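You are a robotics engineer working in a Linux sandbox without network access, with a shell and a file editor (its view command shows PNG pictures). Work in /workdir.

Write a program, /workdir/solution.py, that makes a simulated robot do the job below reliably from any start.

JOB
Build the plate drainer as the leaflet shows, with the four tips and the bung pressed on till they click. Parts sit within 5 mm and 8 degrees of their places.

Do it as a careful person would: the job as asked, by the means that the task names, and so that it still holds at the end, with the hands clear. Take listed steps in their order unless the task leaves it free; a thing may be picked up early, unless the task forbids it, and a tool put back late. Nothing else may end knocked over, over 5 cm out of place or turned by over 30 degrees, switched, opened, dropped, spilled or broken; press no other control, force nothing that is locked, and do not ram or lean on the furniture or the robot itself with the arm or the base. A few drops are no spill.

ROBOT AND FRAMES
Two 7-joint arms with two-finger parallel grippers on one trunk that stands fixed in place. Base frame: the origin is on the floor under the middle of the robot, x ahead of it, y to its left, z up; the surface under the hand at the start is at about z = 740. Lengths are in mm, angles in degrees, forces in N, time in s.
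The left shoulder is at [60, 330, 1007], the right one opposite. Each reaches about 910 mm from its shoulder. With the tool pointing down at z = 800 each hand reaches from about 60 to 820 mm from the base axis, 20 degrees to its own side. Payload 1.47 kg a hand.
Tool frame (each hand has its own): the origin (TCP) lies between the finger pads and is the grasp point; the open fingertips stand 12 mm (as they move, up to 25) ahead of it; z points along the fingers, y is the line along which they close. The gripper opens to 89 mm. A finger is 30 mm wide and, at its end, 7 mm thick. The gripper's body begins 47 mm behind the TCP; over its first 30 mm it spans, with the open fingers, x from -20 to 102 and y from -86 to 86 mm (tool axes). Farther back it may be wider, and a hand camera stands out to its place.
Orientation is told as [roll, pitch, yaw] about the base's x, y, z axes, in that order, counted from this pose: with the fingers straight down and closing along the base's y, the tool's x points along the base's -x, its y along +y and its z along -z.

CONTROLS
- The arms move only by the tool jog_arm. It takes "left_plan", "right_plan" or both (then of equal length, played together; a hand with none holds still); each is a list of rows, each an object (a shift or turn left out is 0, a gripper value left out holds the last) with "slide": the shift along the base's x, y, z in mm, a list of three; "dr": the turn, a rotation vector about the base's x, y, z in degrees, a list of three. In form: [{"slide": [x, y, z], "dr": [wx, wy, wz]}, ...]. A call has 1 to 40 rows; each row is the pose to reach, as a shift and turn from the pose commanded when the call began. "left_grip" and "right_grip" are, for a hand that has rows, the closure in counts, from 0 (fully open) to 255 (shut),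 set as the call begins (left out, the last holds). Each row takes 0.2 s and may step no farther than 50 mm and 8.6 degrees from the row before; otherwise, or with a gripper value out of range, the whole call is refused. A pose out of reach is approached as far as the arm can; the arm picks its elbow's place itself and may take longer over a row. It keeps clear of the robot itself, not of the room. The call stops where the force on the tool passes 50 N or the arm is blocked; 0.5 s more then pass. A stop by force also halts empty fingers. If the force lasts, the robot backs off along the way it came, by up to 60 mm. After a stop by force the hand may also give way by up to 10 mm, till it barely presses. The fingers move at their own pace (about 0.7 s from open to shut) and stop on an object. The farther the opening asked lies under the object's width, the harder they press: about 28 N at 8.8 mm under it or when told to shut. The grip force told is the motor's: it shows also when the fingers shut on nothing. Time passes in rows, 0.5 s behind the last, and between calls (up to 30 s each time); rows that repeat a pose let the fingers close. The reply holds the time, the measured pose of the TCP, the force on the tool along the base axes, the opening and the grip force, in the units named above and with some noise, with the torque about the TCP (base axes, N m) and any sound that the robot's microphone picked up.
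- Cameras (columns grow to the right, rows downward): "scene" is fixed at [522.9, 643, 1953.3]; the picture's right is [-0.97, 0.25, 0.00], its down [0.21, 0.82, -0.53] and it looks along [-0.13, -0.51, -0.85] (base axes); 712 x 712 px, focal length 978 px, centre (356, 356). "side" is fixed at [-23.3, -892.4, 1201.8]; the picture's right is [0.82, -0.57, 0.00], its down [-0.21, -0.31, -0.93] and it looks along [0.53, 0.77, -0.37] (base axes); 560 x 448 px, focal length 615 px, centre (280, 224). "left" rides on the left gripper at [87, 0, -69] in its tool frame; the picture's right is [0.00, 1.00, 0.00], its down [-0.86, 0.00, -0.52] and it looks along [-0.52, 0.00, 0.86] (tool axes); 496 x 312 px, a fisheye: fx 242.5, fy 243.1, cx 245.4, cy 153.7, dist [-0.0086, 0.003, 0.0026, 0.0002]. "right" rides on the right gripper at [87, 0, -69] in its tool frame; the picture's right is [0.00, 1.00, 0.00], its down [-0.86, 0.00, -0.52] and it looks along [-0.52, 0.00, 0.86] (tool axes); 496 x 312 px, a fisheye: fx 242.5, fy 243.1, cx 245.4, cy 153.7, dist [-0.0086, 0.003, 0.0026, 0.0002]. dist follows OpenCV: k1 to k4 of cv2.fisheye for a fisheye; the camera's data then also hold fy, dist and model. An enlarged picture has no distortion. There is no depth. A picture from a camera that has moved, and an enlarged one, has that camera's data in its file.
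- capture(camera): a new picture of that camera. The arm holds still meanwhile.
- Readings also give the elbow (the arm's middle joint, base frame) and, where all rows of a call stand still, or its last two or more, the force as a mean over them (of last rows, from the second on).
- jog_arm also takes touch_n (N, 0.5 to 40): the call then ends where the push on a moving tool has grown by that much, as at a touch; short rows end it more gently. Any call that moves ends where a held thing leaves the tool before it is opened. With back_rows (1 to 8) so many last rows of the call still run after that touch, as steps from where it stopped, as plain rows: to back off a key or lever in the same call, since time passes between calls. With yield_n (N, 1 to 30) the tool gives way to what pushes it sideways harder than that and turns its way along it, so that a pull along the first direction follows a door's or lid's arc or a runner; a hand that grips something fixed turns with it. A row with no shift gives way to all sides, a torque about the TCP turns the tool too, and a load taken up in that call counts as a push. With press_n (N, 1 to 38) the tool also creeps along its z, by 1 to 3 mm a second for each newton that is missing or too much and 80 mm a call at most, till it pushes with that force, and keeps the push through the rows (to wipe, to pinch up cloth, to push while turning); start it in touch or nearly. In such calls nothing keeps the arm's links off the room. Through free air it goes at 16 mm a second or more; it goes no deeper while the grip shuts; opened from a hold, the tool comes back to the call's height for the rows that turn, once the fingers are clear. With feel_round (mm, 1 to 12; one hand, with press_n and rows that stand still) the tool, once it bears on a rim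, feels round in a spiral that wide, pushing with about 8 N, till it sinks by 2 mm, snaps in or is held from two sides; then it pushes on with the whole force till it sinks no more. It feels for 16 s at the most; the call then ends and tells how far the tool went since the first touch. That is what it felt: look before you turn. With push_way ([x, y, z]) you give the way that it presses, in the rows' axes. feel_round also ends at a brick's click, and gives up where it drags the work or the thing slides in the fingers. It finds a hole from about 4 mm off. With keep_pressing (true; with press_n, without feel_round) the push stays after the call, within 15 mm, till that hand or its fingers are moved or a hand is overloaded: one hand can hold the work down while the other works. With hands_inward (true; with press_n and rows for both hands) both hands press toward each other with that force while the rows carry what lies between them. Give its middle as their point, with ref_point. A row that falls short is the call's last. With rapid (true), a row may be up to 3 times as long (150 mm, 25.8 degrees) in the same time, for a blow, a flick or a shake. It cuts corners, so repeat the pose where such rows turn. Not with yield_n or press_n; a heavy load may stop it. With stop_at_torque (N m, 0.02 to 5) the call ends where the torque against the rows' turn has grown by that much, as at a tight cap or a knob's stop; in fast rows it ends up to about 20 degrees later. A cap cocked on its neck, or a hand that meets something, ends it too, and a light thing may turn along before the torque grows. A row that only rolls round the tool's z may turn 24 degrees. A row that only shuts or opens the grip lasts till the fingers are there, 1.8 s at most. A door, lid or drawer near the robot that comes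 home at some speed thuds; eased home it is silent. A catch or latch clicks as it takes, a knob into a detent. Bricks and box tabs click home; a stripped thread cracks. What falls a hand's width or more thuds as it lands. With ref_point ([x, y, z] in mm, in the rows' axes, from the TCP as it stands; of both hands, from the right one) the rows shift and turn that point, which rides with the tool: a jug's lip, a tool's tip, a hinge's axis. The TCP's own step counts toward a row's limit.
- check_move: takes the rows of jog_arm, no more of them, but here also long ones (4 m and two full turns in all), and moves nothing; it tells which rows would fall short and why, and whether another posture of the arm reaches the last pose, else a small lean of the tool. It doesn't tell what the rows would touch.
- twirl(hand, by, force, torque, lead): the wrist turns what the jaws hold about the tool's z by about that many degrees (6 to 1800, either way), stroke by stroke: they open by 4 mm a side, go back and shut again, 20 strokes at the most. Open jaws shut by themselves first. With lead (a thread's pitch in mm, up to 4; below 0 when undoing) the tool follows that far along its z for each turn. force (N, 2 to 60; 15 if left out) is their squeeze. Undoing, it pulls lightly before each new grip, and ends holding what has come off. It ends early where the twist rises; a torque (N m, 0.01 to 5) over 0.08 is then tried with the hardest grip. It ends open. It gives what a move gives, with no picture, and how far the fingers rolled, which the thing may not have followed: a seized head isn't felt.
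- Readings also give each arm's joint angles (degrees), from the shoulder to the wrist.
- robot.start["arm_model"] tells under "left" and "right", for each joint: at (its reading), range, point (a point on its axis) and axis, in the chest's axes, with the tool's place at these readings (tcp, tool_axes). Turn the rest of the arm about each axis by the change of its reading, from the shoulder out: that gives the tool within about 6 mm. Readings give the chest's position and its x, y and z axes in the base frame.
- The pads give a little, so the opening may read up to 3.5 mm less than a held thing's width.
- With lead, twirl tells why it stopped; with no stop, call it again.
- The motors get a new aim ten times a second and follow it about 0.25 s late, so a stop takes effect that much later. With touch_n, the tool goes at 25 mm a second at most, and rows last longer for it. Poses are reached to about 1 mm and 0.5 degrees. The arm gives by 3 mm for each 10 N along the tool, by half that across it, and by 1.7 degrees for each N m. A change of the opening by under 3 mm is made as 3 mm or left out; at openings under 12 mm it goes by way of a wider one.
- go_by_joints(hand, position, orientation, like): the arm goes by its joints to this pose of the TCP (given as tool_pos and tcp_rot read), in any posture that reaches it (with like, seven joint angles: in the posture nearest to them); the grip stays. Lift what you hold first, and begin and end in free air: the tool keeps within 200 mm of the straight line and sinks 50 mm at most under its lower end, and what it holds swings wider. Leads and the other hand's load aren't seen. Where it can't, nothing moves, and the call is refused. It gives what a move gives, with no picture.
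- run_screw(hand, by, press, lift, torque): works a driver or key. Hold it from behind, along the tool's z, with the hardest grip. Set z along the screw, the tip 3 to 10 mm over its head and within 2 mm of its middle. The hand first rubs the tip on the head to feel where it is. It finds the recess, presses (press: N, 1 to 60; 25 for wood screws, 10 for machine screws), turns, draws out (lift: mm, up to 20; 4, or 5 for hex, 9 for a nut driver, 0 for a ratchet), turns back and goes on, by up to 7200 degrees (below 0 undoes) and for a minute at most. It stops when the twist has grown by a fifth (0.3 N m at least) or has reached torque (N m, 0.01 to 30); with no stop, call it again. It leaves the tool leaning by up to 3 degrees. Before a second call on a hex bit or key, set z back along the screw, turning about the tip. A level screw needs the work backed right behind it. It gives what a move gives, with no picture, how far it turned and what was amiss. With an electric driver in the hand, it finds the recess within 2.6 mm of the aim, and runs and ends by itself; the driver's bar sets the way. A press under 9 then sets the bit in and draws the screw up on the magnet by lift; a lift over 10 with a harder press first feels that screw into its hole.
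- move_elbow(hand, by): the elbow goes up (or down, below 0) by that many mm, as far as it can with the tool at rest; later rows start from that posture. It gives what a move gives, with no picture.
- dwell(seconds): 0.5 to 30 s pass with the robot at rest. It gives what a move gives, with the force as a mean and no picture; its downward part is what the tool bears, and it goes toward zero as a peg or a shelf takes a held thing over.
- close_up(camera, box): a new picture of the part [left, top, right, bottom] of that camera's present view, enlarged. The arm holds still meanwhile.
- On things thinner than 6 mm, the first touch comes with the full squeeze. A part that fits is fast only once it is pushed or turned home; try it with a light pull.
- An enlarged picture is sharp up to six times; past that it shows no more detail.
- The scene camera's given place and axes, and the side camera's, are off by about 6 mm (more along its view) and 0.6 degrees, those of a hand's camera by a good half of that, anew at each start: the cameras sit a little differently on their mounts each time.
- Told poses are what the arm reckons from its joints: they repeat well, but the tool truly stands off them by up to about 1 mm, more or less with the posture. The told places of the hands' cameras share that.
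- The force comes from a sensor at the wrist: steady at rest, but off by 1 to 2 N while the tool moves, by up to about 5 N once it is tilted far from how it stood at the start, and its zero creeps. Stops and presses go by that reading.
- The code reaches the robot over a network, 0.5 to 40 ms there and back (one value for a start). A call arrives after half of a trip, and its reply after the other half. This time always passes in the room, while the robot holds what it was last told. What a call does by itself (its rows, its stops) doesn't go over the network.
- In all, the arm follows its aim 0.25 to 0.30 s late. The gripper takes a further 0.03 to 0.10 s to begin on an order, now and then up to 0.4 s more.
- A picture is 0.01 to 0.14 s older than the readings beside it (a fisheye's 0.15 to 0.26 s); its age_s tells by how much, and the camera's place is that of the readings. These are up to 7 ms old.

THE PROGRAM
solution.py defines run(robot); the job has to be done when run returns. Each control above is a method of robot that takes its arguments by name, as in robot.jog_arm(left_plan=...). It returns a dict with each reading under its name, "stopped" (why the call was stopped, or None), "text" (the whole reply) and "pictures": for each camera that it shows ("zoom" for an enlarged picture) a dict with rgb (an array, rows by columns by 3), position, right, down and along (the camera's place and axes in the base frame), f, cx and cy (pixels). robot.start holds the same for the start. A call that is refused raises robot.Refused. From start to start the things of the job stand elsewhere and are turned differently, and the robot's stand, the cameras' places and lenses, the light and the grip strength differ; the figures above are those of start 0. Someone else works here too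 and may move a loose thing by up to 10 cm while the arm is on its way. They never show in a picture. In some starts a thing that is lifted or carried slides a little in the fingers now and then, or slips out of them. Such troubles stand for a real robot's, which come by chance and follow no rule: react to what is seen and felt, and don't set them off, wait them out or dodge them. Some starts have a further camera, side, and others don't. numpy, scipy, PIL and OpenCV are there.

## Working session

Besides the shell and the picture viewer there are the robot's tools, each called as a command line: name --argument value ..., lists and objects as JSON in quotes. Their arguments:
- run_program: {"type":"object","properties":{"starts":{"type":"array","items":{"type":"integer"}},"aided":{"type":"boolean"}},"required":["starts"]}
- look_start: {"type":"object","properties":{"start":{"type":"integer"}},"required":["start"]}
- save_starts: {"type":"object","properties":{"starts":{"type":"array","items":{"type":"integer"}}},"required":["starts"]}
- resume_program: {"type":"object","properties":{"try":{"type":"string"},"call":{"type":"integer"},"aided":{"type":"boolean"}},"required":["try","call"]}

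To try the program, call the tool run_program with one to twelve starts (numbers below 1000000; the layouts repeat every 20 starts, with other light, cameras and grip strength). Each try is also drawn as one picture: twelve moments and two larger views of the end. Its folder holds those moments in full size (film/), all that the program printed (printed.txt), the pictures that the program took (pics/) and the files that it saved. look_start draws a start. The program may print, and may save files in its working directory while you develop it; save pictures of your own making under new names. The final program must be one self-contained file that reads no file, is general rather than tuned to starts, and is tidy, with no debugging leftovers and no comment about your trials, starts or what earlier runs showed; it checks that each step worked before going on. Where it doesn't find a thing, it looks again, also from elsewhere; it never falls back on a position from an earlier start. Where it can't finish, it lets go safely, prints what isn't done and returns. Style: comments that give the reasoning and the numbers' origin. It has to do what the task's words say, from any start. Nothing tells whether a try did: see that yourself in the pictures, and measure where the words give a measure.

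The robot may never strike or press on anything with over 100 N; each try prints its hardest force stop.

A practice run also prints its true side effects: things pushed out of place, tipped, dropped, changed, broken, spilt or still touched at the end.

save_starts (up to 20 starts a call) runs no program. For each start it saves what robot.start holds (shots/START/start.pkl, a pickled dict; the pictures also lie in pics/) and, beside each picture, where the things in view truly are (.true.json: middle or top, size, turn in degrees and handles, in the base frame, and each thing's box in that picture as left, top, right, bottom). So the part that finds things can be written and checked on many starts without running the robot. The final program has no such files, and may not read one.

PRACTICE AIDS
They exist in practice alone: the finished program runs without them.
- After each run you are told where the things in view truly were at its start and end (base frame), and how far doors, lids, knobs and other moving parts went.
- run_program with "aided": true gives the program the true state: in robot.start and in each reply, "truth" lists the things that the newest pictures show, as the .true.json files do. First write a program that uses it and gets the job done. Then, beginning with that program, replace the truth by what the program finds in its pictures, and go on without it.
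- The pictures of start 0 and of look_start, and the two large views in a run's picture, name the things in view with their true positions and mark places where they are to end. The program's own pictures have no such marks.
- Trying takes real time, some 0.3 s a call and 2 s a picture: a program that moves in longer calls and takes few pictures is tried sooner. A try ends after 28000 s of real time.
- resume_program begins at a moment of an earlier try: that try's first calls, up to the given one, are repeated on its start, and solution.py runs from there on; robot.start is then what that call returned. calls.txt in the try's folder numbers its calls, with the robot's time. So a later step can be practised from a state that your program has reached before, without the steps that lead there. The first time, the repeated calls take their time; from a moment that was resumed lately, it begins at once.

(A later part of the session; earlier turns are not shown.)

run_program --starts '[96,97,98,99,100,101,102,104,105,106,107,108]'

```text
start 96: the program ran to its end; ended at 849 s after 633 calls; force stops 0; side effects: none; picture: runs/038_start96/film.png
truly, at the start (base frame, mm): drip base middle [554.0, 2.0, 754.0], turned -92.0 degrees; hoop rail middle [391.0, 121.0, 751.0], turned -97.0 degrees; hoop rail middle [386.0, -140.0, 751.0], turned 97.0 degrees; plate hoop middle [458.0, 280.0, 798.0], turned 0.0 degrees; plate hoop middle [492.0, 280.0, 798.0], turned 0.0 degrees; plate hoop middle [526.0, 280.0, 798.0], turned 0.0 degrees; plate hoop middle [560.0, 280.0, 798.0], turned 0.0 degrees; plate hoop middle [594.0, 280.0, 798.0], turned 0.0 degrees; plate hoop middle [628.0, 280.0, 798.0], turned 0.0 degrees; glass prong middle [533.0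, -217.0, 801.0], turned -90.0 degrees; glass prong middle [577.0, -218.0, 801.0], turned -90.0 degrees; glass prong middle [621.0, -218.0, 801.0], turned -90.0 degrees; glass prong middle [665.0, -218.0, 801.0], turned -90.0 degrees; cutlery holder middle [792.0, -261.0, 784.0], turned 73.0 degrees; cutlery divider middle [520.0, -298.0, 795.0], turned -101.0 degrees; cutlery divider middle [555.0, -305.0, 795.0], turned -101.0 degrees
truly, at the end (base frame, mm): drip base middle [555.0, 2.0, 754.0], turned -92.0 degrees; hoop rail middle [558.0, 40.0, 758.0], turned -92.0 degrees; hoop rail middle [474.0, 43.0, 758.0], turned 88.0 degrees; plate hoop middle [513.0, -35.0, 801.0], turned 88.0 degrees; plate hoop middle [515.0, -3.0, 801.0], turned 88.0 degrees; plate hoop middle [516.0, 27.0, 801.0], turned 88.0 degrees; plate hoop middle [517.0, 57.0, 801.0], turned 88.0 degrees; plate hoop middle [518.0, 88.0, 801.0], turned 88.0 degrees; plate hoop middle [519.0, 117.0, 801.0], turned 88.0 degrees; glass prong middle [628.0, 131.0, 804.0], turned -120.0 degrees; glass prong middle [622.0, 3.0, 804.0], turned -31.0 degrees; glass prong middle [620.0, -61.0, 804.0], turned -77.0 degrees; glass prong middle [625.0, 67.0, 804.0], turned -47.0 degrees; cutlery holder middle [514.0, -113.0, 791.0], turned 88.0 degrees; cutlery divider middle [499.0, -113.0, 802.0], turned -92.0 degrees; cutlery divider middle [529.0, -114.0, 802.0], turned -92.0 degrees
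The plate drainer is built.

start 97: the program ran to its end; ended at 734 s after 563 calls; force stops 0; side effects: none; picture: runs/038_start97/film.png
truly, at the start (base frame, mm): drip base middle [557.0, -82.0, 754.0], turned -96.0 degrees; hoop rail middle [386.0, 85.0, 751.0], turned -99.0 degrees; hoop rail middle [341.0, -250.0, 751.0], turned -96.0 degrees; plate hoop middle [458.0, 196.0, 798.0], turned -4.0 degrees; plate hoop middle [492.0, 193.0, 798.0], turned -4.0 degrees; plate hoop middle [526.0, 191.0, 798.0], turned -4.0 degrees; plate hoop middle [560.0, 188.0, 798.0], turned -4.0 degrees; plate hoop middle [593.0, 186.0, 798.0], turned -4.0 degrees; plate hoop middle [627.0, 183.0, 798.0], turned -4.0 degrees; glass prong middle [563.0, -303.0, 801.0], turned -85.0 degrees; glass prong middle [607.0, -299.0, 801.0], turned -85.0 degrees; glass prong middle [651.0, -295.0, 801.0], turned -85.0 degrees; glass prong middle [695.0, -291.0, 801.0], turned -85.0 degrees; cutlery holder middle [634.0, -396.0, 784.0], turned 37.0 degrees; cutlery divider middle [431.0, -399.0, 795.0], turned -91.0 degrees; cutlery divider middle [467.0, -400.0, 795.0], turned -91.0 degrees
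truly, at the end (base frame, mm): drip base middle [557.0, -82.0, 754.0], turned -96.0 degrees; hoop rail middle [563.0, -44.0, 758.0], turned -96.0 degrees; hoop rail middle [479.0, -36.0, 758.0], turned -96.0 degrees; plate hoop middle [514.0, -116.0, 801.0], turned 84.0 degrees; plate hoop middle [517.0, -85.0, 801.0], turned 84.0 degrees; plate hoop middle [520.0, -55.0, 801.0], turned 84.0 degrees; plate hoop middle [523.0, -24.0, 801.0], turned 84.0 degrees; plate hoop middle [526.0, 5.0, 801.0], turned 84.0 degrees; plate hoop middle [528.0, 35.0, 801.0], turned 84.0 degrees; glass prong middle [619.0, -149.0, 804.0], turned -66.0 degrees; glass prong middle [625.0, -85.0, 804.0], turned -66.0 degrees; glass prong middle [632.0, -21.0, 804.0], turned -35.0 degrees; glass prong middle [638.0, 42.0, 804.0], turned -66.0 degrees; cutlery holder middle [510.0, -195.0, 791.0], turned 84.0 degrees; cutlery divider middle [525.0, -197.0, 802.0], turned 84.0 degrees; cutlery divider middle [496.0, -194.0, 802.0], turned 84.0 degrees
The plate drainer is built.

start 98: the program ran to its end; ended at 761 s after 597 calls; force stops 0; side effects: none; picture: runs/038_start98/film.png
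truly, at the start (base frame, mm): drip base middle [485.0, 49.0, 754.0], turned -90.0 degrees; hoop rail middle [314.0, 280.0, 751.0], turned -98.0 degrees; hoop rail middle [277.0, -57.0, 751.0], turned -85.0 degrees; plate hoop middle [404.0, 357.0, 798.0], turned 5.0 degrees; plate hoop middle [437.0, 360.0, 798.0], turned 5.0 degrees; plate hoop middle [471.0, 363.0, 798.0], turned 5.0 degrees; plate hoop middle [505.0, 366.0, 798.0], turned 5.0 degrees; plate hoop middle [539.0, 369.0, 798.0], turned 5.0 degrees; plate hoop middle [573.0, 373.0, 798.0], turned 5.0 degrees; glass prong middle [397.0, -155.0, 801.0], turned -90.0 degrees; glass prong middle [441.0, -155.0, 801.0], turned -90.0 degrees; glass prong middle [485.0, -155.0, 801.0], turned -90.0 degrees; glass prong middle [529.0, -155.0, 801.0], turned -90.0 degrees; cutlery holder middle [652.0, -204.0, 784.0], turned 123.0 degrees; cutlery divider middle [466.0, -247.0, 795.0], turned -80.0 degrees; cutlery divider middle [501.0, -240.0, 795.0], turned -80.0 degrees
truly, at the end (base frame, mm): drip base middle [485.0, 49.0, 754.0], turned -90.0 degrees; hoop rail middle [404.0, 87.0, 758.0], turned -90.0 degrees; hoop rail middle [488.0, 88.0, 758.0], turned -90.0 degrees; plate hoop middle [446.0, 161.0, 801.0], turned 90.0 degrees; plate hoop middle [445.0, 131.0, 801.0], turned 90.0 degrees; plate hoop middle [445.0, 103.0, 801.0], turned 90.0 degrees; plate hoop middle [446.0, 73.0, 801.0], turned 90.0 degrees; plate hoop middle [446.0, 43.0, 801.0], turned 91.0 degrees; plate hoop middle [446.0, 13.0, 801.0], turned 90.0 degrees; glass prong middle [553.0, 182.0, 804.0], turned -74.0 degrees; glass prong middle [553.0, 118.0, 804.0], turned -90.0 degrees; glass prong middle [554.0, -11.0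, 804.0], turned -75.0 degrees; glass prong middle [553.0, 54.0, 804.0], turned -74.0 degrees; cutlery holder middle [450.0, -67.0, 791.0], turned 91.0 degrees; cutlery divider middle [435.0, -68.0, 802.0], turned -89.0 degrees; cutlery divider middle [465.0, -67.0, 802.0], turned -89.0 degrees
The plate drainer is built.

start 99: the program ran to its end; ended at 720 s after 569 calls; force stops 0; side effects: none; picture: runs/038_start99/film.png
truly, at the start (base frame, mm): drip base middle [502.0, -95.0, 754.0], turned -89.0 degrees; hoop rail middle [283.0, -26.0, 751.0], turned -88.0 degrees; hoop rail middle [314.0, -295.0, 751.0], turned 114.0 degrees; plate hoop middle [432.0, 193.0, 798.0], turned 2.0 degrees; plate hoop middle [466.0, 194.0, 798.0], turned 2.0 degrees; plate hoop middle [500.0, 195.0, 798.0], turned 2.0 degrees; plate hoop middle [534.0, 197.0, 798.0], turned 2.0 degrees; plate hoop middle [568.0, 198.0, 798.0], turned 2.0 degrees; plate hoop middle [602.0, 199.0, 798.0], turned 2.0 degrees; glass prong middle [438.0, -307.0, 801.0], turned -90.0 degrees; glass prong middle [482.0, -308.0, 801.0], turned -90.0 degrees; glass prong middle [526.0, -308.0, 801.0], turned -90.0 degrees; glass prong middle [570.0, -308.0, 801.0], turned -90.0 degrees; cutlery holder middle [545.0, -446.0, 784.0], turned 68.0 degrees; cutlery divider middle [401.0, -401.0, 795.0], turned -89.0 degrees; cutlery divider middle [437.0, -400.0, 795.0], turned -89.0 degrees
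truly, at the end (base frame, mm): drip base middle [502.0, -95.0, 754.0], turned -89.0 degrees; hoop rail middle [504.0, -56.0, 758.0], turned -89.0 degrees; hoop rail middle [420.0, -57.0, 758.0], turned 91.0 degrees; plate hoop middle [464.0, -132.0, 801.0], turned 91.0 degrees; plate hoop middle [463.0, -102.0, 801.0], turned 91.0 degrees; plate hoop middle [462.0, -72.0, 801.0], turned 91.0 degrees; plate hoop middle [462.0, -42.0, 801.0], turned 91.0 degrees; plate hoop middle [461.0, -12.0, 801.0], turned 91.0 degrees; plate hoop middle [461.0, 20.0, 801.0], turned 91.0 degrees; glass prong middle [571.0, -154.0, 804.0], turned -59.0 degrees; glass prong middle [570.0, -90.0, 804.0], turned -59.0 degrees; glass prong middle [569.0, -26.0, 804.0], turned -59.0 degrees; glass prong middle [569.0, 38.0, 804.0], turned -45.0 degrees; cutlery holder middle [469.0, -212.0, 791.0], turned 91.0 degrees; cutlery divider middle [484.0, -213.0, 802.0], turned 90.0 degrees; cutlery divider middle [454.0, -212.0, 802.0], turned 91.0 degrees
The plate drainer is built.

start 100: the program ran to its end; ended at 939 s after 584 calls; force stops 0; side effects: none; picture: runs/038_start100/film.png
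truly, at the start (base frame, mm): drip base middle [445.0, -97.0, 754.0], turned -85.0 degrees; hoop rail middle [281.0, 15.0, 751.0], turned -87.0 degrees; hoop rail middle [266.0, -236.0, 751.0], turned 107.0 degrees; plate hoop middle [333.0, 203.0, 798.0], turned -5.0 degrees; plate hoop middle [366.0, 201.0, 798.0], turned -5.0 degrees; plate hoop middle [400.0, 198.0, 798.0], turned -5.0 degrees; plate hoop middle [434.0, 195.0, 798.0], turned -5.0 degrees; plate hoop middle [468.0, 192.0, 798.0], turned -5.0 degrees; plate hoop middle [502.0, 190.0, 798.0], turned -5.0 degrees; glass prong middle [387.0, -320.0, 801.0], turned -88.0 degrees; glass prong middle [431.0, -319.0, 801.0], turned -88.0 degrees; glass prong middle [474.0, -317.0, 801.0], turned -88.0 degrees; glass prong middle [518.0, -316.0, 801.0], turned -88.0 degrees; cutlery holder middle [628.0, -349.0, 784.0], turned -64.0 degrees; cutlery divider middle [447.0, -400.0, 795.0], turned -93.0 degrees; cutlery divider middle [483.0, -402.0, 795.0], turned -93.0 degrees
truly, at the end (base frame, mm): drip base middle [445.0, -97.0, 754.0], turned -85.0 degrees; hoop rail middle [444.0, -59.0, 758.0], turned -85.0 degrees; hoop rail middle [361.0, -65.0, 758.0], turned 95.0 degrees; plate hoop middle [402.0, -48.0, 801.0], turned -85.0 degrees; plate hoop middle [399.0, -17.0, 801.0], turned -86.0 degrees; plate hoop middle [397.0, 12.0, 801.0], turned -86.0 degrees; plate hoop middle [403.0, -75.0, 801.0], turned 94.0 degrees; plate hoop middle [406.0, -107.0, 801.0], turned 95.0 degrees; plate hoop middle [408.0, -135.0, 801.0], turned 94.0 degrees; glass prong middle [387.0, -320.0, 801.0], turned -88.0 degrees; glass prong middle [431.0, -319.0, 801.0], turned -88.0 degrees; glass prong middle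 [474.0, -317.0, 801.0], turned -88.0 degrees; glass prong middle [518.0, -316.0, 801.0], turned -88.0 degrees; cutlery holder middle [628.0, -349.0, 784.0], turned -64.0 degrees; cutlery divider middle [447.0, -400.0, 795.0], turned -93.0 degrees; cutlery divider middle [483.0, -402.0, 795.0], turned -93.0 degrees
Stopped: the bung is nowhere to be seen. Not put in: 1 x bung, 4 x prong, 4 x tip, 1 x holder, 2 x divider

start 101: the program ran to its end; ended at 1270 s after 1060 calls; force stops 0; side effects: none; picture: runs/038_start101/film.png
truly, at the start (base frame, mm): drip base middle [437.0, 37.0, 754.0], turned -91.0 degrees; hoop rail middle [285.0, 153.0, 751.0], turned -91.0 degrees; hoop rail middle [273.0, -89.0, 751.0], turned -92.0 degrees; plate hoop middle [359.0, 275.0, 798.0], turned 3.0 degrees; plate hoop middle [393.0, 277.0, 798.0], turned 3.0 degrees; plate hoop middle [427.0, 278.0, 798.0], turned 3.0 degrees; plate hoop middle [460.0, 280.0, 798.0], turned 3.0 degrees; plate hoop middle [494.0, 281.0, 798.0], turned 3.0 degrees; plate hoop middle [528.0, 283.0, 798.0], turned 3.0 degrees; glass prong middle [362.0, -176.0, 801.0], turned -92.0 degrees; glass prong middle [406.0, -178.0, 801.0], turned -92.0 degrees; glass prong middle [449.0, -180.0, 801.0], turned -92.0 degrees; glass prong middle [493.0, -181.0, 801.0], turned -92.0 degrees; cutlery holder middle [620.0, -354.0, 784.0], turned 6.0 degrees; cutlery divider middle [492.0, -268.0, 795.0], turned -104.0 degrees; cutlery divider middle [527.0, -277.0, 795.0], turned -104.0 degrees
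truly, at the end (base frame, mm): drip base middle [437.0, 37.0, 754.0], turned -91.0 degrees; hoop rail middle [439.0, 75.0, 758.0], turned -91.0 degrees; hoop rail middle [355.0, 76.0, 758.0], turned -91.0 degrees; plate hoop middle [398.0, 150.0, 801.0], turned -91.0 degrees; plate hoop middle [398.0, 120.0, 801.0], turned 89.0 degrees; plate hoop middle [398.0, 92.0, 801.0], turned 89.0 degrees; plate hoop middle [398.0, 60.0, 801.0], turned 89.0 degrees; plate hoop middle [397.0, 32.0, 801.0], turned 89.0 degrees; plate hoop middle [397.0, 0.0, 801.0], turned 90.0 degrees; glass prong middle [507.0, 168.0, 804.0], turned -75.0 degrees; glass prong middle [506.0, 104.0, 804.0], turned -90.0 degrees; glass prong middle [505.0, -24.0, 804.0], turned -90.0 degrees; glass prong middle [505.0, 40.0, 804.0], turned -61.0 degrees; cutlery holder middle [400.0, -79.0, 791.0], turned 89.0 degrees; cutlery divider middle [386.0, -79.0, 802.0], turned -91.0 degrees; cutlery divider middle [415.0, -79.0, 802.0], turned -91.0 degrees
The plate drainer is built.

start 102: the program ran to its end; ended at 890 s after 674 calls; force stops 0; side effects: none; picture: runs/038_start102/film.png
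truly, at the start (base frame, mm): drip base middle [583.0, -93.0, 754.0], turned -89.0 degrees; hoop rail middle [379.0, 16.0, 751.0], turned -93.0 degrees; hoop rail middle [354.0, -247.0, 751.0], turned -107.0 degrees; plate hoop middle [468.0, 151.0, 798.0], turned 7.0 degrees; plate hoop middle [502.0, 155.0, 798.0], turned 7.0 degrees; plate hoop middle [536.0, 159.0, 798.0], turned 7.0 degrees; plate hoop middle [570.0, 163.0, 798.0], turned 7.0 degrees; plate hoop middle [603.0, 167.0, 798.0], turned 7.0 degrees; plate hoop middle [637.0, 171.0, 798.0], turned 7.0 degrees; glass prong middle [502.0, -312.0, 801.0], turned -88.0 degrees; glass prong middle [546.0, -311.0, 801.0], turned -88.0 degrees; glass prong middle [590.0, -310.0, 801.0], turned -88.0 degrees; glass prong middle [634.0, -309.0, 801.0], turned -88.0 degrees; cutlery holder middle [744.0, -403.0, 784.0], turned -177.0 degrees; cutlery divider middle [458.0, -409.0, 795.0], turned -75.0 degrees; cutlery divider middle [492.0, -399.0, 795.0], turned -75.0 degrees
truly, at the end (base frame, mm): drip base middle [583.0, -93.0, 754.0], turned -89.0 degrees; hoop rail middle [585.0, -55.0, 758.0], turned 91.0 degrees; hoop rail middle [501.0, -56.0, 758.0], turned -89.0 degrees; plate hoop middle [544.0, -130.0, 801.0], turned -89.0 degrees; plate hoop middle [544.0, -100.0, 801.0], turned 91.0 degrees; plate hoop middle [543.0, -70.0, 801.0], turned 90.0 degrees; plate hoop middle [543.0, -40.0, 801.0], turned 91.0 degrees; plate hoop middle [543.0, -9.0, 801.0], turned 91.0 degrees; plate hoop middle [543.0, 20.0, 801.0], turned 91.0 degrees; glass prong middle [650.0, -24.0, 804.0], turned -29.0 degrees; glass prong middle [652.0, -152.0, 804.0], turned -75.0 degrees; glass prong middle [651.0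, -88.0, 804.0], turned -59.0 degrees; glass prong middle [650.0, 39.0, 804.0], turned -43.0 degrees; cutlery holder middle [549.0, -210.0, 791.0], turned -89.0 degrees; cutlery divider middle [534.0, -211.0, 802.0], turned 91.0 degrees; cutlery divider middle [565.0, -210.0, 802.0], turned 91.0 degrees
The plate drainer is built.

start 104: the program ran to its end; ended at 719 s after 563 calls; force stops 0; side effects: none; picture: runs/038_start104/film.png
truly, at the start (base frame, mm): drip base middle [468.0, 18.0, 754.0], turned -87.0 degrees; hoop rail middle [273.0, 136.0, 751.0], turned -88.0 degrees; hoop rail middle [264.0, -120.0, 751.0], turned -100.0 degrees; plate hoop middle [389.0, 289.0, 798.0], turned -3.0 degrees; plate hoop middle [423.0, 287.0, 798.0], turned -3.0 degrees; plate hoop middle [457.0, 286.0, 798.0], turned -3.0 degrees; plate hoop middle [491.0, 284.0, 798.0], turned -3.0 degrees; plate hoop middle [525.0, 282.0, 798.0], turned -3.0 degrees; plate hoop middle [559.0, 280.0, 798.0], turned -3.0 degrees; glass prong middle [406.0, -213.0, 801.0], turned -88.0 degrees; glass prong middle [450.0, -211.0, 801.0], turned -88.0 degrees; glass prong middle [494.0, -209.0, 801.0], turned -88.0 degrees; glass prong middle [538.0, -207.0, 801.0], turned -88.0 degrees; cutlery holder middle [681.0, -219.0, 784.0], turned 106.0 degrees; cutlery divider middle [362.0, -315.0, 795.0], turned -83.0 degrees; cutlery divider middle [397.0, -311.0, 795.0], turned -83.0 degrees
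truly, at the end (base frame, mm): drip base middle [468.0, 18.0, 754.0], turned -87.0 degrees; hoop rail middle [385.0, 52.0, 758.0], turned -88.0 degrees; hoop rail middle [468.0, 55.0, 758.0], turned -87.0 degrees; plate hoop middle [423.0, 128.0, 801.0], turned 93.0 degrees; plate hoop middle [424.0, 99.0, 801.0], turned 92.0 degrees; plate hoop middle [426.0, 69.0, 801.0], turned 93.0 degrees; plate hoop middle [427.0, 38.0, 801.0], turned 92.0 degrees; plate hoop middle [428.0, 9.0, 801.0], turned 93.0 degrees; plate hoop middle [429.0, -21.0, 801.0], turned 93.0 degrees; glass prong middle [530.0, 152.0, 804.0], turned -88.0 degrees; glass prong middle [539.0, -39.0, 804.0], turned -73.0 degrees; glass prong middle [536.0, 25.0, 804.0], turned -73.0 degrees; glass prong middle [533.0, 89.0, 804.0], turned -72.0 degrees; cutlery holder middle [437.0, -100.0, 791.0], turned 93.0 degrees; cutlery divider middle [453.0, -99.0, 802.0], turned -87.0 degrees; cutlery divider middle [422.0, -100.0, 802.0], turned 93.0 degrees
The plate drainer is built.

start 105: the program ran to its end; ended at 936 s after 718 calls; force stops 0; side effects: none; picture: runs/038_start105/film.png
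truly, at the start (base frame, mm): drip base middle [610.0, -20.0, 754.0], turned -79.0 degrees; hoop rail middle [436.0, 87.0, 751.0], turned -89.0 degrees; hoop rail middle [393.0, -202.0, 751.0], turned -76.0 degrees; plate hoop middle [508.0, 230.0, 798.0], turned 0.0 degrees; plate hoop middle [542.0, 230.0, 798.0], turned 0.0 degrees; plate hoop middle [576.0, 230.0, 798.0], turned 0.0 degrees; plate hoop middle [610.0, 230.0, 798.0], turned 0.0 degrees; plate hoop middle [644.0, 230.0, 798.0], turned 0.0 degrees; plate hoop middle [678.0, 230.0, 798.0], turned 0.0 degrees; glass prong middle [528.0, -244.0, 801.0], turned -86.0 degrees; glass prong middle [572.0, -241.0, 801.0], turned -86.0 degrees; glass prong middle [616.0, -238.0, 801.0], turned -86.0 degrees; glass prong middle [660.0, -235.0, 801.0], turned -86.0 degrees; cutlery holder middle [659.0, -352.0, 784.0], turned 177.0 degrees; cutlery divider middle [488.0, -351.0, 795.0], turned -70.0 degrees; cutlery divider middle [522.0, -339.0, 795.0], turned -70.0 degrees
truly, at the end (base frame, mm): drip base middle [610.0, -20.0, 754.0], turned -79.0 degrees; hoop rail middle [523.0, 2.0, 758.0], turned -79.0 degrees; hoop rail middle [605.0, 18.0, 758.0], turned -79.0 degrees; plate hoop middle [578.0, -64.0, 801.0], turned 101.0 degrees; plate hoop middle [573.0, -34.0, 801.0], turned 101.0 degrees; plate hoop middle [567.0, -5.0, 801.0], turned 101.0 degrees; plate hoop middle [561.0, 25.0, 801.0], turned 101.0 degrees; plate hoop middle [555.0, 52.0, 801.0], turned 101.0 degrees; plate hoop middle [549.0, 84.0, 801.0], turned 101.0 degrees; glass prong middle [597.0, 169.0, 745.0], turned 89.0 degrees; glass prong middle [676.0, -3.0, 804.0], turned -19.0 degrees; glass prong middle [688.0,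 -66.0, 804.0], turned -19.0 degrees; glass prong middle [664.0, 60.0, 804.0], turned -49.0 degrees; cutlery holder middle [659.0, -352.0, 784.0], turned 177.0 degrees; cutlery divider middle [488.0, -351.0, 795.0], turned -70.0 degrees; cutlery divider middle [522.0, -339.0, 795.0], turned -70.0 degrees
Stopped: the prong is nowhere to be seen. Not put in: 1 x prong, 4 x tip, 1 x holder, 2 x divider

start 106: the program ran to its end; ended at 969 s after 730 calls; force stops 0; side effects: none; picture: runs/038_start106/film.png
truly, at the start (base frame, mm): drip base middle [467.0, -6.0, 754.0], turned -92.0 degrees; hoop rail middle [323.0, 86.0, 751.0], turned -88.0 degrees; hoop rail middle [313.0, -157.0, 751.0], turned -84.0 degrees; plate hoop middle [408.0, 230.0, 798.0], turned 0.0 degrees; plate hoop middle [442.0, 230.0, 798.0], turned 0.0 degrees; plate hoop middle [476.0, 230.0, 798.0], turned 0.0 degrees; plate hoop middle [510.0, 230.0, 798.0], turned 0.0 degrees; plate hoop middle [544.0, 230.0, 798.0], turned 0.0 degrees; plate hoop middle [578.0, 230.0, 798.0], turned 0.0 degrees; glass prong middle [518.0, -207.0, 801.0], turned -93.0 degrees; glass prong middle [562.0, -210.0, 801.0], turned -93.0 degrees; glass prong middle [606.0, -212.0, 801.0], turned -93.0 degrees; glass prong middle [650.0, -214.0, 801.0], turned -93.0 degrees; cutlery holder middle [618.0, -345.0, 784.0], turned 86.0 degrees; cutlery divider middle [456.0, -336.0, 795.0], turned -56.0 degrees; cutlery divider middle [486.0, -316.0, 795.0], turned -56.0 degrees
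truly, at the end (base frame, mm): drip base middle [467.0, -6.0, 754.0], turned -92.0 degrees; hoop rail middle [386.0, 36.0, 758.0], turned -92.0 degrees; hoop rail middle [470.0, 32.0, 758.0], turned -92.0 degrees; plate hoop middle [431.0, 111.0, 801.0], turned 88.0 degrees; plate hoop middle [430.0, 79.0, 801.0], turned 87.0 degrees; plate hoop middle [429.0, 49.0, 801.0], turned 87.0 degrees; plate hoop middle [428.0, 19.0, 801.0], turned 87.0 degrees; plate hoop middle [427.0, -11.0, 801.0], turned 87.0 degrees; plate hoop middle [426.0, -41.0, 801.0], turned 87.0 degrees; glass prong middle [532.0, -68.0, 804.0], turned -78.0 degrees; glass prong middle [535.0, -5.0, 804.0], turned -77.0 degrees; glass prong middle [537.0, 60.0, 804.0], turned -62.0 degrees; glass prong middle [540.0, 123.0, 804.0], turned -17.0 degrees; cutlery holder middle [427.0, -121.0, 791.0], turned 88.0 degrees; cutlery divider middle [412.0, -121.0, 802.0], turned 87.0 degrees; cutlery divider middle [441.0, -122.0, 802.0], turned 88.0 degrees
The plate drainer is built.

start 107: the program ran to its end; ended at 799 s after 632 calls; force stops 0; side effects: none; picture: runs/038_start107/film.png
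truly, at the start (base frame, mm): drip base middle [446.0, 122.0, 754.0], turned -94.0 degrees; hoop rail middle [288.0, 229.0, 751.0], turned -83.0 degrees; hoop rail middle [272.0, -11.0, 751.0], turned -99.0 degrees; plate hoop middle [389.0, 394.0, 798.0], turned 2.0 degrees; plate hoop middle [423.0, 395.0, 798.0], turned 2.0 degrees; plate hoop middle [457.0, 397.0, 798.0], turned 2.0 degrees; plate hoop middle [491.0, 398.0, 798.0], turned 2.0 degrees; plate hoop middle [525.0, 400.0, 798.0], turned 2.0 degrees; plate hoop middle [559.0, 401.0, 798.0], turned 2.0 degrees; glass prong middle [402.0, -96.0, 801.0], turned -92.0 degrees; glass prong middle [446.0, -97.0, 801.0], turned -92.0 degrees; glass prong middle [490.0, -99.0, 801.0], turned -92.0 degrees; glass prong middle [534.0, -101.0, 801.0], turned -92.0 degrees; cutlery holder middle [539.0, -193.0, 784.0], turned -113.0 degrees; cutlery divider middle [313.0, -193.0, 795.0], turned -71.0 degrees; cutlery divider middle [347.0, -182.0, 795.0], turned -71.0 degrees
truly, at the end (base frame, mm): drip base middle [446.0, 122.0, 754.0], turned -94.0 degrees; hoop rail middle [451.0, 160.0, 758.0], turned -94.0 degrees; hoop rail middle [367.0, 165.0, 758.0], turned -94.0 degrees; plate hoop middle [413.0, 236.0, 801.0], turned -93.0 degrees; plate hoop middle [412.0, 210.0, 801.0], turned -93.0 degrees; plate hoop middle [410.0, 178.0, 801.0], turned -94.0 degrees; plate hoop middle [408.0, 148.0, 801.0], turned -93.0 degrees; plate hoop middle [406.0, 118.0, 801.0], turned -93.0 degrees; plate hoop middle [404.0, 87.0, 801.0], turned -93.0 degrees; glass prong middle [522.0, 249.0, 804.0], turned -64.0 degrees; glass prong middle [518.0, 185.0, 804.0], turned -79.0 degrees; glass prong middle [514.0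, 122.0, 804.0], turned -79.0 degrees; glass prong middle [510.0, 58.0, 804.0], turned -79.0 degrees; cutlery holder middle [402.0, 9.0, 791.0], turned -94.0 degrees; cutlery divider middle [418.0, 8.0, 802.0], turned -94.0 degrees; cutlery divider middle [387.0, 10.0, 802.0], turned -94.0 degrees
The plate drainer is built.

start 108: the program ran to its end; ended at 705 s after 555 calls; force stops 0; side effects: none; picture: runs/038_start108/film.png
truly, at the start (base frame, mm): drip base middle [440.0, 105.0, 754.0], turned -92.0 degrees; hoop rail middle [241.0, 185.0, 751.0], turned -89.0 degrees; hoop rail middle [264.0, -53.0, 751.0], turned 98.0 degrees; plate hoop middle [332.0, 362.0, 798.0], turned -5.0 degrees; plate hoop middle [366.0, 359.0, 798.0], turned -5.0 degrees; plate hoop middle [400.0, 356.0, 798.0], turned -5.0 degrees; plate hoop middle [434.0, 353.0, 798.0], turned -5.0 degrees; plate hoop middle [468.0, 350.0, 798.0], turned -5.0 degrees; plate hoop middle [501.0, 348.0, 798.0], turned -5.0 degrees; glass prong middle [341.0, -100.0, 801.0], turned -95.0 degrees; glass prong middle [385.0, -104.0, 801.0], turned -95.0 degrees; glass prong middle [429.0, -107.0, 801.0], turned -95.0 degrees; glass prong middle [473.0, -111.0, 801.0], turned -95.0 degrees; cutlery holder middle [517.0, -188.0, 784.0], turned 85.0 degrees; cutlery divider middle [367.0, -209.0, 795.0], turned -77.0 degrees; cutlery divider middle [402.0, -201.0, 795.0], turned -77.0 degrees
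truly, at the end (base frame, mm): drip base middle [441.0, 104.0, 754.0], turned -92.0 degrees; hoop rail middle [360.0, 145.0, 758.0], turned -92.0 degrees; hoop rail middle [444.0, 143.0, 758.0], turned 88.0 degrees; plate hoop middle [405.0, 219.0, 801.0], turned -92.0 degrees; plate hoop middle [404.0, 189.0, 801.0], turned -92.0 degrees; plate hoop middle [403.0, 159.0, 801.0], turned -92.0 degrees; plate hoop middle [402.0, 129.0, 801.0], turned -92.0 degrees; plate hoop middle [402.0, 99.0, 801.0], turned -92.0 degrees; plate hoop middle [400.0, 69.0, 801.0], turned -92.0 degrees; glass prong middle [507.0, 43.0, 804.0], turned -76.0 degrees; glass prong middle [509.0, 107.0, 804.0], turned -92.0 degrees; glass prong middle [511.0, 170.0, 804.0], turned -76.0 degrees; glass prong middle [513.0, 234.0, 804.0], turned -77.0 degrees; cutlery holder middle [401.0, -10.0, 791.0], turned 88.0 degrees; cutlery divider middle [386.0, -9.0, 802.0], turned -91.0 degrees; cutlery divider middle [415.0, -10.0, 802.0], turned -92.0 degrees
The plate drainer is built.
```

```bash
cd /workdir; for d in runs/038_start{97,100,101,105}; do echo $d $(stat -c %y $d/v000.png | cut -c12-19) $(stat -c %y $d/log.txt | cut -c12-19) $(ls $d/v*.png | wc -l); done; echo "--- 100"; awk '/== plan bung/{f=1} f' runs/038_start100/log.txt | grep -v "look v" | cut -c1-210 | head -48; echo "--- 105"; awk '/== plan prong/{f=1} f' runs/038_start105/log.txt | grep "==\|TROUBLE\|FOUND\|guesses\|fallen\|thud\|plan " | cut -c1-230 | tail -50
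```

```text
runs/038_start97 00:38:26 01:24:14 147
runs/038_start100 00:42:15 01:27:17 170
runs/038_start101 00:38:31 01:49:05 278
runs/038_start105 00:42:26 01:35:17 196
--- 100
== plan bung t=401
   snap 10
   plan right cost 9.1 lean 15 at [286.0, -382.0, 739.0] w 24 world lean 15  0.3s
== pick bung t=401
   r t404.0 n11 [291.9, -384.2, 911.4] hd-15 ln15 miss [0.3, 0.6, 0.8, 0.0, 0.0, -0.2] F [0.4, 0.6, 0.1] op 36.7 J[-13, -30, 0, 152, 0, 72, 1] P[280, 0, 72, -1]  
     fit bung [84] sup 0.92 n 92 [0.7, -0.8, -0.1, 0.0, 0.0, -0.0]
   r t405.7 n5 [292.0, -383.9, 815.7] hd-15 ln15 miss [-0.9, -0.3, -0.4, -0.1, 0.0, -0.3] F [0.4, 0.9, 0.0] op 36.7 J[-13, -17, 0, 160, 0, 51, 1] P[238, 0, 51, -1]  
     fit bung [85] sup 0.84 n 105 [-0.5, 0.5, -0.1, -0.0, -0.0, -0.0]
   r t407.0 n3 [292.3, -384.0, 795.0] hd-15 ln15 miss [0.2, 0.1, 0.0, 0.2, -0.1, 0.3] F [0.2, 0.8, 0.3] op 36.7 J[-12, -13, 0, 161, 0, 46, 1] P[234, 0, 46, -1]  
   r t408.9 n7 [292.2, -383.8, 776.5] hd-15 ln15 miss [0.0, -0.0, -0.0, -0.1, -0.0, -0.3] F [0.0, 0.4, 0.2] op 36.7 J[-12, -9, 0, 162, 0, 42, 1] P[230, 0, 41, 0] {'touch_n': 4} 
   r t410.3 n2 [292.1, -383.8, 776.5] hd-15 ln15 miss [-0.1, 0.0, 0.0, -0.0, -0.0, -0.1] F [0.0, 0.4, 0.2] op 22.8 J[-12, -9, 0, 162, 0, 42, 1] P[230, 0, 41, 0]  
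== insert bung t=410
   r t416.0 n21 [465.8, -196.7, 833.5] hd94 ln15 miss [0.2, 0.6, -0.1, 0.2, 0.1, -0.0] F [-0.6, 0.8, -0.1] op 0.0 J[8, 7, 16, 131, -21, 48, -54] P[381, 18, 47, 56]  ['stopped in row 21 (right hand): the held th
!! TROUBLE in insert the right hand did not arrive (stopped in row 21 (right hand): the held thing left the tool; the commanded pose is now the measured one)
PRINT Trying again: the right hand did not arrive (stopped in row 21 (right hand): the held thing left the tool; the commanded pose is now the measured one).
== locate bung t=416
   snap 11
   r t417.5 n4 [465.9, -196.9, 912.5] hd94 ln15 miss [-0.3, 0.1, -0.2, -0.1, 0.0, 0.1] F [-0.3, 0.8, -0.4] op 0.0 J[8, 0, 16, 126, -15, 60, -60] P[402, 16, 59, 60]  
   r t419.1 n5 [401.0, -169.6, 909.0] hd120 ln0 miss [0.2, -0.5, 0.0, -0.2, -0.0, 0.1] F [0.0, 0.5, -0.3] op 88.7 J[12, -14, 12, 141, 3, 52, -97] P[334, 0, 51, 94]  
   r t421.9 n11 [509.0, -150.6, 908.7] hd40 ln0 miss [0.6, 0.6, 0.3, 0.2, -0.2, -0.1] F [0.0, 0.7, -0.2] op 88.7 J[8, 6, 13, 119, -1, 54, -17] P[435, 0, 54, 18]  
   r t425.0 n12 [507.9, -255.7, 909.2] hd-40 ln0 miss [-0.4, 0.6, -0.2, 0.1, -0.1, -0.2] F [0.2, 0.8, 0.0] op 88.7 J[3, 0, 5, 125, 0, 53, 49] P[406, 0, 52, -49]  
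   r t428.1 n12 [401.9, -237.1, 908.7] hd-120 ln0 miss [-0.0, 0.3, 0.3, -0.0, 0.1, 0.1] F [0.3, 0.5, -0.3] op 88.7 J[1, -18, 13, 145, 5, 52, 131] P[315, 0, 52, -135]  
   guesses [('0.46', [515, -90, 753]), ('0.44', [522, -227, 752]), ('0.43', [367, -241, 752]), ('0.42', [521, -155, 750]), ('0.41', [370, -198, 759]), ('0.40', [365, -226, 751])]
     fallen bung [86, 87, 88, 89] sup -0.08 n 243 [512.6, -87.4, 752.4] tilt 66
     fallen bung [86, 87, 88, 89] sup -0.18 n 290 [519.5, -227.8, 751.4] tilt 40
     fallen bung [86, 87, 88, 89] sup -0.23 n 241 [363.3, -244.2, 748.8] tilt 68
     fallen bung [86, 87, 88, 89] sup -0.45 n 165 [523.3, -155.9, 747.5] tilt 64
     fallen bung [86, 87, 88, 89] sup 0.29 n 421 [371.0, -197.8, 761.9] tilt 132
     fallen bung [86, 87, 88, 89] sup -0.16 n 262 [363.8, -225.8, 749.5] tilt 53
     fallen bung [86, 87, 88, 89] sup 0.10 n 416 [466.8, -198.9, 807.6] tilt 16
     fallen bung [86, 87, 88, 89] sup 0.30 n 305 [523.8, -214.4, 758.1] tilt 2
   r t434.1 n4 [457.8, -269.3, 908.5] hd-100 ln0 miss [-0.1, -0.2, 0.5, -0.2, 0.1, 0.1] F [-0.2, 1.1, -0.1] op 88.7 J[0, -8, 8, 136, 1, 52, 107] P[359, 0, 52, -108]  
   r t437.1 n12 [521.4, -242.3, 908.7] hd-20 ln0 miss [-0.3, -0.1, 0.3, -0.1, 0.1, 0.1] F [-0.2, 0.6, -0.5] op 88.7 J[3, 3, 8, 122, 0, 53, 31] P[420, 0, 53, -31]  
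   r t439.6 n9 [508.5, -150.8, 909.2] hd40 ln0 miss [0.0, 0.4, -0.2, -0.1, -0.2, 0.1] F [0.1, 0.3, -0.6] op 88.7 J[7, 6, 15, 119, -2, 54, -16] P[434, 0, 54, 17]  
   r t442.7 n12 [439.7, -141.9, 909.7] hd120 ln0 miss [-0.0, 0.2, -0.7, 0.1, -0.1, -0.2] F [-0.2, 0.6, -0.3] op 88.7 J[8, -4, 17, 132, 1, 52, -95] P[379, 0, 52, 93]  
   r t444.5 n6 [395.7, -255.4, 908.7] hd160 ln0 miss [0.6, -0.1, 0.3, 0.1, 0.1, -0.0] F [-0.4, 1.0, -0.3] op 88.7 J[8, -20, 4, 147, 1, 53, -148] P[307, 0, 52, 147]  
   guesses [('0.44', [523, -227, 753]), ('0.44', [367, -229, 755]), ('0.43', [365, -199, 754]), ('0.43', [368, -242, 757]), ('0.42', [515, -91, 756]), ('0.42', [521, -152, 751])]
     fallen bung [90, 91, 92, 93, 94] sup -0.45 n 221 [522.7, -220.4, 745.6] tilt 32
     fallen bung [90, 91, 92, 93, 94] sup -0.00 n 472 [366.3, -232.3, 754.9] tilt 103
     fallen bung [90, 91, 92, 93, 94] sup -0.35 n 398 [364.1, -197.3, 751.6] tilt 123
     fallen bung [90, 91, 92, 93, 94] sup 0.21 n 488 [364.9, -247.3, 759.0] tilt 110
     fallen bung [90, 91, 92, 93, 94] sup 0.27 n 407 [514.6, -91.5, 757.1] tilt 79
     fallen bung [90, 91, 92, 93, 94] sup -0.01 n 319 [518.1, -151.5, 752.9] tilt 20
     fallen bung [90, 91, 92, 93, 94] sup 0.12 n 516 [466.2, -198.8, 812.7] tilt 12
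     fallen bung [90, 91, 92, 93, 94] sup 0.28 n 414 [523.5, -216.2, 760.6] tilt 16
   r t452.1 n7 [435.7, -165.3, 908.9] hd120 ln0 miss [0.7, 0.8, 0.1, -0.1, 0.0, -0.1] F [0.1, 0.3, -0.2] op 88.7 J[7, -7, 15, 134, 2, 52, -98] P[365, 0, 51, 96]  
   r t455.2 n12 [541.9, -148.0, 908.7] hd40 ln0 miss [-0.5, 0.5, 0.3, 0.4, 0.1, 0.1] F [-0.5, 0.5, 0.1] op 88.7 J[8, 12, 12, 112, -2, 56, -17] P[463, 0, 55, 19]  
   r t458.1 n11 [542.2, -252.4, 909.2] hd-40 ln0 miss [-0.0, 0.3, -0.2, 0.2, 0.0, 0.1] F [0.2, 0.6, -0.2] op 88.7 J[6, 7, 2, 118, 0, 54, 49] P[437, 0, 54, -49]  
--- 105
     fallen prong [148, 149, 150, 151] sup 0.07 n 304 [649.1, 124.0, 804.0] tilt 3
     fallen prong [148, 149, 150, 151] sup 0.08 n 298 [648.5, 123.4, 805.0] tilt 4
   guesses [('0.15', [598, 166, 765]), ('0.15', [595, 170, 745]), ('0.15', [669, 60, 822]), ('0.15', [669, 59, 799]), ('0.15', [585, 166, 765]), ('0.15', [621, 165, 763])]
     fallen prong [152, 153, 154, 155, 156] sup 0.09 n 345 [652.0, 123.4, 804.3] tilt 2
     fallen prong [152, 153, 154, 155, 156] sup 0.10 n 351 [651.5, 122.8, 803.7] tilt 4
   guesses [('0.23', [680, 354, 811]), ('0.23', [682, 365, 803]), ('0.23', [678, 344, 815]), ('0.22', [687, 387, 795]), ('0.22', [686, 376, 798]), ('0.21', [683, 384, 804])]
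     fallen prong [157, 158, 159, 160] sup 0.14 n 383 [680.0, 352.3, 809.3] tilt 117
     fallen prong [157, 158, 159, 160] sup 0.20 n 423 [673.4, 363.9, 796.5] tilt 116
     fallen prong [157, 158, 159, 160] sup 0.15 n 402 [677.1, 341.8, 814.2] tilt 63
     fallen prong [157, 158, 159, 160] sup 0.19 n 417 [690.2, 388.0, 793.8] tilt 105
     fallen prong [157, 158, 159, 160] sup 0.15 n 405 [686.9, 375.1, 796.3] tilt 115
     fallen prong [157, 158, 159, 160] sup 0.08 n 204 [648.7, 127.5, 804.5] tilt 2
     fallen prong [157, 158, 159, 160] sup 0.08 n 204 [648.2, 127.1, 804.5] tilt 2
   guesses [('0.17', [502, 118, 751]), ('0.16', [515, 118, 750]), ('0.16', [511, 77, 750]), ('0.14', [604, 160, 764]), ('0.14', [603, 169, 778]), ('0.14', [535, 17, 761])]
     fallen prong [161, 162, 163, 164] sup 0.11 n 384 [649.4, 121.5, 803.4] tilt 2
     fallen prong [161, 162, 163, 164] sup 0.09 n 386 [649.7, 123.5, 805.6] tilt 2
   guesses [('0.35', [455, 404, 759]), ('0.33', [455, 388, 759]), ('0.33', [455, 417, 758]), ('0.33', [631, 402, 794]), ('0.31', [629, 371, 796]), ('0.30', [627, 358, 800])]
     fallen prong [165, 166, 167, 168] sup 0.29 n 399 [455.0, 403.2, 753.8] tilt 91
     fallen prong [165, 166, 167, 168] sup 0.33 n 390 [455.1, 386.2, 753.6] tilt 91
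     fallen prong [165, 166, 167, 168] sup 0.31 n 348 [455.1, 417.3, 754.2] tilt 89
     fallen prong [165, 166, 167, 168] sup 0.29 n 249 [630.4, 402.9, 797.9] tilt 90
     fallen prong [165, 166, 167, 168] sup 0.24 n 322 [628.8, 371.3, 799.6] tilt 86
     fallen prong [165, 166, 167, 168] sup 0.26 n 361 [626.0, 358.7, 802.1] tilt 83
   guesses [('0.21', [679, 8, 900]), ('0.20', [662, 8, 912]), ('0.20', [689, 7, 907]), ('0.20', [692, 8, 895]), ('0.19', [337, -79, 761]), ('0.17', [337, -64, 765])]
   guesses [('0.36', [547, 479, 788]), ('0.36', [592, 401, 780]), ('0.36', [552, 487, 778]), ('0.33', [583, 398, 788]), ('0.31', [567, 386, 809]), ('0.30', [571, 391, 802])]
     fallen prong [173, 174, 175] sup 0.16 n 295 [545.4, 483.0, 791.5] tilt 47
     fallen prong [173, 174, 175] sup 0.03 n 270 [592.6, 393.6, 776.6] tilt 46
     fallen prong [173, 174, 175] sup 0.20 n 269 [546.1, 495.3, 781.6] tilt 47
     fallen prong [173, 174, 175] sup 0.30 n 238 [584.0, 390.0, 785.1] tilt 137
     fallen prong [173, 174, 175] sup 0.26 n 269 [566.3, 380.8, 809.6] tilt 43
     fallen prong [173, 174, 175] sup 0.29 n 244 [567.4, 384.1, 799.4] tilt 139
   guesses [('0.18', [684, 4, 813]), ('0.18', [892, -238, 753]), ('0.17', [881, -235, 746]), ('0.17', [874, -238, 754]), ('0.17', [915, -239, 752]), ('0.17', [872, -231, 762])]
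   guesses [('0.32', [337, -386, 744]), ('0.32', [338, -398, 744]), ('0.32', [367, -405, 768]), ('0.31', [363, -395, 765]), ('0.31', [338, -409, 744]), ('0.31', [366, -378, 768])]
     fallen prong [180, 181, 182, 183] sup 0.14 n 353 [336.3, -387.2, 741.5] tilt 92
     fallen prong [180, 181, 182, 183] sup 0.15 n 356 [336.4, -398.4, 741.8] tilt 91
     fallen prong [180, 181, 182, 183] sup 0.17 n 235 [366.7, -404.7, 768.7] tilt 91
     fallen prong [180, 181, 182, 183] sup 0.19 n 265 [362.8, -394.9, 765.2] tilt 91
     fallen prong [180, 181, 182, 183] sup 0.22 n 342 [336.8, -409.2, 742.2] tilt 90
     fallen prong [180, 181, 182, 183] sup 0.24 n 263 [366.1, -376.8, 767.8] tilt 90
     fallen prong [180, 181, 182, 183] sup 0.09 n 347 [526.2, -242.5, 800.9] tilt 3
   guesses [('0.33', [276, -80, 803]), ('0.33', [281, -77, 792]), ('0.31', [268, 99, 802]), ('0.31', [290, -76, 798]), ('0.30', [261, 98, 814]), ('0.30', [297, -72, 784])]
     fallen prong [184, 185, 186, 187] sup 0.16 n 291 [274.9, -78.1, 804.3] tilt 26
     fallen prong [184, 185, 186, 187] sup 0.16 n 341 [282.0, -74.2, 792.1] tilt 19
     fallen prong [184, 185, 186, 187] sup 0.13 n 431 [270.7, 96.0, 802.3] tilt 19
     fallen prong [184, 185, 186, 187] sup 0.28 n 410 [298.0, -78.7, 798.8] tilt 143
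     fallen prong [184, 185, 186, 187] sup 0.16 n 441 [256.4, 98.1, 811.8] tilt 19
     fallen prong [184, 185, 186, 187] sup 0.30 n 419 [304.7, -74.6, 786.8] tilt 142
   guesses [('0.17', [876, -233, 803]), ('0.17', [888, -235, 803]), ('0.17', [861, -238, 755]), ('0.16', [897, -239, 803]), ('0.16', [874, -241, 756]), ('0.16', [912, -238, 754])]
   guesses [('0.22', [347, -347, 794]), ('0.21', [352, -356, 796]), ('0.21', [354, -346, 803]), ('0.20', [295, -364, 784]), ('0.19', [327, -366, 784]), ('0.19', [341, -359, 766])]
== set_down tip t=907
```

```bash
cd /workdir; cat src/p2c_hunt.py; grep -h "TROUBLE\|FOUND" runs/038_start101/log.txt | cut -c1-120 | uniq -c | head -30
```

```text
# ---------------------------------------------------------------- finding a part that fell

class Volume:
    """What several wide views show of a lost part in the space round a place; all that is known is left out.

    Each voxel holds a matrix M, such that t M t tells how well an edge along t is seen there, and
    how much of the part's colour is seen there.
    """
    STEP = 3.0

    def __init__(self, views, place, kind, scene):
        self.kind, self.scene, self.terrain = kind, scene, widened(scene.terrain(), 5)
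        self.shells = [kind.shape.shell(grow, 60) for grow in (-2.5, 6)]
        self.corner = np.array([place[0] - 156, place[1] - 156, TABLE - 3])
        points = self.corner + self.STEP * np.moveaxis(np.indices((105, 105, 50)), 0, -1)
        total = 0
        for view in views:
            pixels = np.float32(view.project(points)).reshape(105, -1, 2)
            total = total + np.dstack([cv2.remap(layer, pixels, None, cv2.INTER_LINEAR) for layer in self.layers_of(view)])
        total = total.reshape(105, 105, 50, -1)
        total = total[..., :-1] / np.maximum(total[..., -1:], 0.6 * len(views))
        self.edges, self.colour = total[..., :9].reshape(105, 105, 50, 3, 3), total[..., 9]

    def layers_of(self, view):
        known, colour = self.scene.known(), self.kind.colour
        rays, eye = view.rays(), view.camera[:3, 3]
        ground = eye + rays * (TABLE - eye[2]) / np.minimum(rays[..., 2:], -0.05)
        clear = view.clear_of([thing.points for thing in known if thing.kind is LEAFLET])  # it pictures all the parts
        clear *= 1 - read(widened(self.scene.clutter, 8), ground)
        dx, dy, noise = slopes_of(view.rgb)
        xx, yy, xy = (cv2.GaussianBlur((a * b).sum(2), (0, 0), 0.8) for a, b in ((dx, dx), (dy, dy), (dx, dy)))
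        strength = clear * np.hypot(xx - yy, 2 * xy) / (xx + yy + (2 * noise) ** 2)
        share = clear * colour_shares(view.rgb, view.hand.grey).get(colour, 0.0)
        for thing in known:
            for pixel in Outline(view, thing.kind.shape, thing.pose, thing.pose, []).pixels:
                cv2.circle(strength, np.rint(pixel).astype(int), 2, 0, -1)
            if thing.kind.colour == colour:
                cv2.fillConvexPoly(share, cv2.convexHull(np.rint(view.project(thing.points)).astype(np.int32)), 0)
        # An edge in the picture lies in a plane through the camera; M favours the directions in that plane.
        angle = np.arctan2(2 * xy, xx - yy)[..., None] / 2
        normal = unit(np.cross(rays, np.gradient(rays, axis=0) * np.cos(angle) - np.gradient(rays, axis=1) * np.sin(angle)))
        matrix = strength[..., None, None] * (np.eye(3) - 3 * normal[..., None] * normal[..., None, :])
        layers = [*np.moveaxis(matrix.reshape(*strength.shape, 9), 2, 0), share, clear]
        return [cv2.GaussianBlur(np.float32(layer), (0, 0), 1.6) for layer in layers]

    def voxels(self, points):
        index = np.clip(np.rint((points - self.corner) / self.STEP).astype(int), 0, np.array(self.colour.shape) - 1)
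        return tuple(np.moveaxis(index, -1, 0))

    def score(self, edges, poses):
        """How well these outline points match at each pose. Sinking into the table or floating in the air counts against it."""
        points, tangents = apply(poses, edges[:, :3]), edges[:, 3:6] @ np.swapaxes(poses[:, :3, :3], 1, 2)
        rim = points + edges[:, 6:] * unit(np.cross(tangents, Z))  # all views are from above
        score = np.einsum('npi,npij,npj->n', tangents, self.edges[self.voxels(rim)], tangents, optimize=True) / len(edges)
        if self.kind.colour:  # its colour should fill it and end round it
            inner, outer = (self.colour[self.voxels(apply(poses, shell))] for shell in self.shells)
            score = 0.7 * (score + inner.mean(1) - (outer ** 2).mean(1))
        floating = np.maximum(-lift_needed(self.terrain, rim) - 9, 0)
        return score - 0.03 * np.maximum(TABLE - 2 - rim[..., 2].min(1), 0) - 0.01 * floating

    def guesses(self, count):
        """Lay the shape along strong edges in all ways, then improve the best poses by ever smaller random steps."""
        shape, random = self.kind.shape, np.random.default_rng(0)
        edges = shape.edges[random.permutation(len(shape.edges))[:70]]
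        strength = norm(self.edges, axis=(3, 4)) / 2.45 + 0.4 * self.colour
        peaks = np.argwhere((strength == maximum_filter(strength, 3)) & (strength > 0.1))
        peaks = peaks[np.argsort(-strength[tuple(peaks.T)])[:300]]
        if not len(peaks):
            return []
        # Views from above leave the vertical always possible, so level directions get a head start.
        along = np.linalg.eigh(self.edges[tuple(peaks.T)] - 0.1 * np.outer(Z, Z))[1][..., 2]
        n = 40000
        peak, edge = random.integers(len(peaks), size=n), shape.edges[random.integers(len(shape.edges), size=n)]
        direction = unit(along[peak] * random.choice([-1, 1], (n, 1)) * np.c_[np.ones((n, 2)), random.integers(2, size=n)])
        turn = Rotation.from_rotvec(direction * random.uniform(0, 2 * np.pi, (n, 1))) \
            * Rotation.from_rotvec(np.pi * unit(direction + edge[:, 3:6]))
        middles = self.corner + self.STEP * peaks[peak] + turn.apply(shape.middle - edge[:, :3])

        def poses_of(turn, middles):
            poses = np.tile(np.eye(4), (len(middles), 1, 1))
            poses[:, :3, :3], poses[:, :3, 3] = turn.as_matrix(), middles - turn.apply(shape.middle)
            return poses

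        score = self.score(edges[:35], poses_of(turn, middles))
        for keep, shift in ((1000, 5), (500, 4), (250, 3), (200, 3), (150, 2), (100, 2), (100, 1), (100, 1)):
            best = np.repeat(np.argsort(-score)[:keep], 16)
            step = shift * random.normal(size=(keep, 16, 6)) * random.random((keep, 16, 1))
            step[:, 0] = 0
            step = step.reshape(-1, 6)
            turn = turn[best] * Rotation.from_rotvec(step[:, 3:] / np.maximum(shape.reach, 8))
            middles = middles[best] + step[:, :3]
            score = self.score(edges, poses_of(turn, middles))
            best = score.reshape(keep, 16).argmax(1) + 16 * np.arange(keep)
            turn, middles, score = turn[best], middles[best], score[best]
        poses, found = poses_of(turn, middles), []
        for k in np.argsort(-score):
            if len(found) < count and all(norm(middles[k] - middles[other]) > 10 for other in found):
                found.append(k)
        return [(score[k], poses[k]) for k in found]


def fit_fallen(kind, T, views, scene, shift, twins=()):
    """The best fit near `T`, of the part itself and of each of these other ways to lie."""
    shape = kind.shape
    if twins is ANY_SIDE:
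        T = pose(apply(T, shape.middle) - shape.middle)
    play = np.r_[(shift,) * 3, np.minimum(np.degrees(shift / shape.reach), 12)] * (1, 1, 1, 1, 1, kind.turns == 2)
    starts = [T @ kind.turned(*twin) for twin in itertools.product([(0, 0, 0), *twins], kind.slides)] if twins else [T]
    fits = [Fit(shape, start, views, play, others=scene.others()) for start in starts]
    for fit in fits:  # the drain's boss would pass for a bung that is sunk in the floor
        fit.support = fit.support * (fit.seen > 12) - 0.08 * max(scene.sunk(shape, fit.pose) - 3, 0)
    # Of those that fit about equally well, the right one explains most edges.
    top = max(fit.support for fit in fits)
    return max((fit for fit in fits if fit.support > top - 0.1), key=lambda fit: (fit.support - 0.55 * top) * fit.seen)
```

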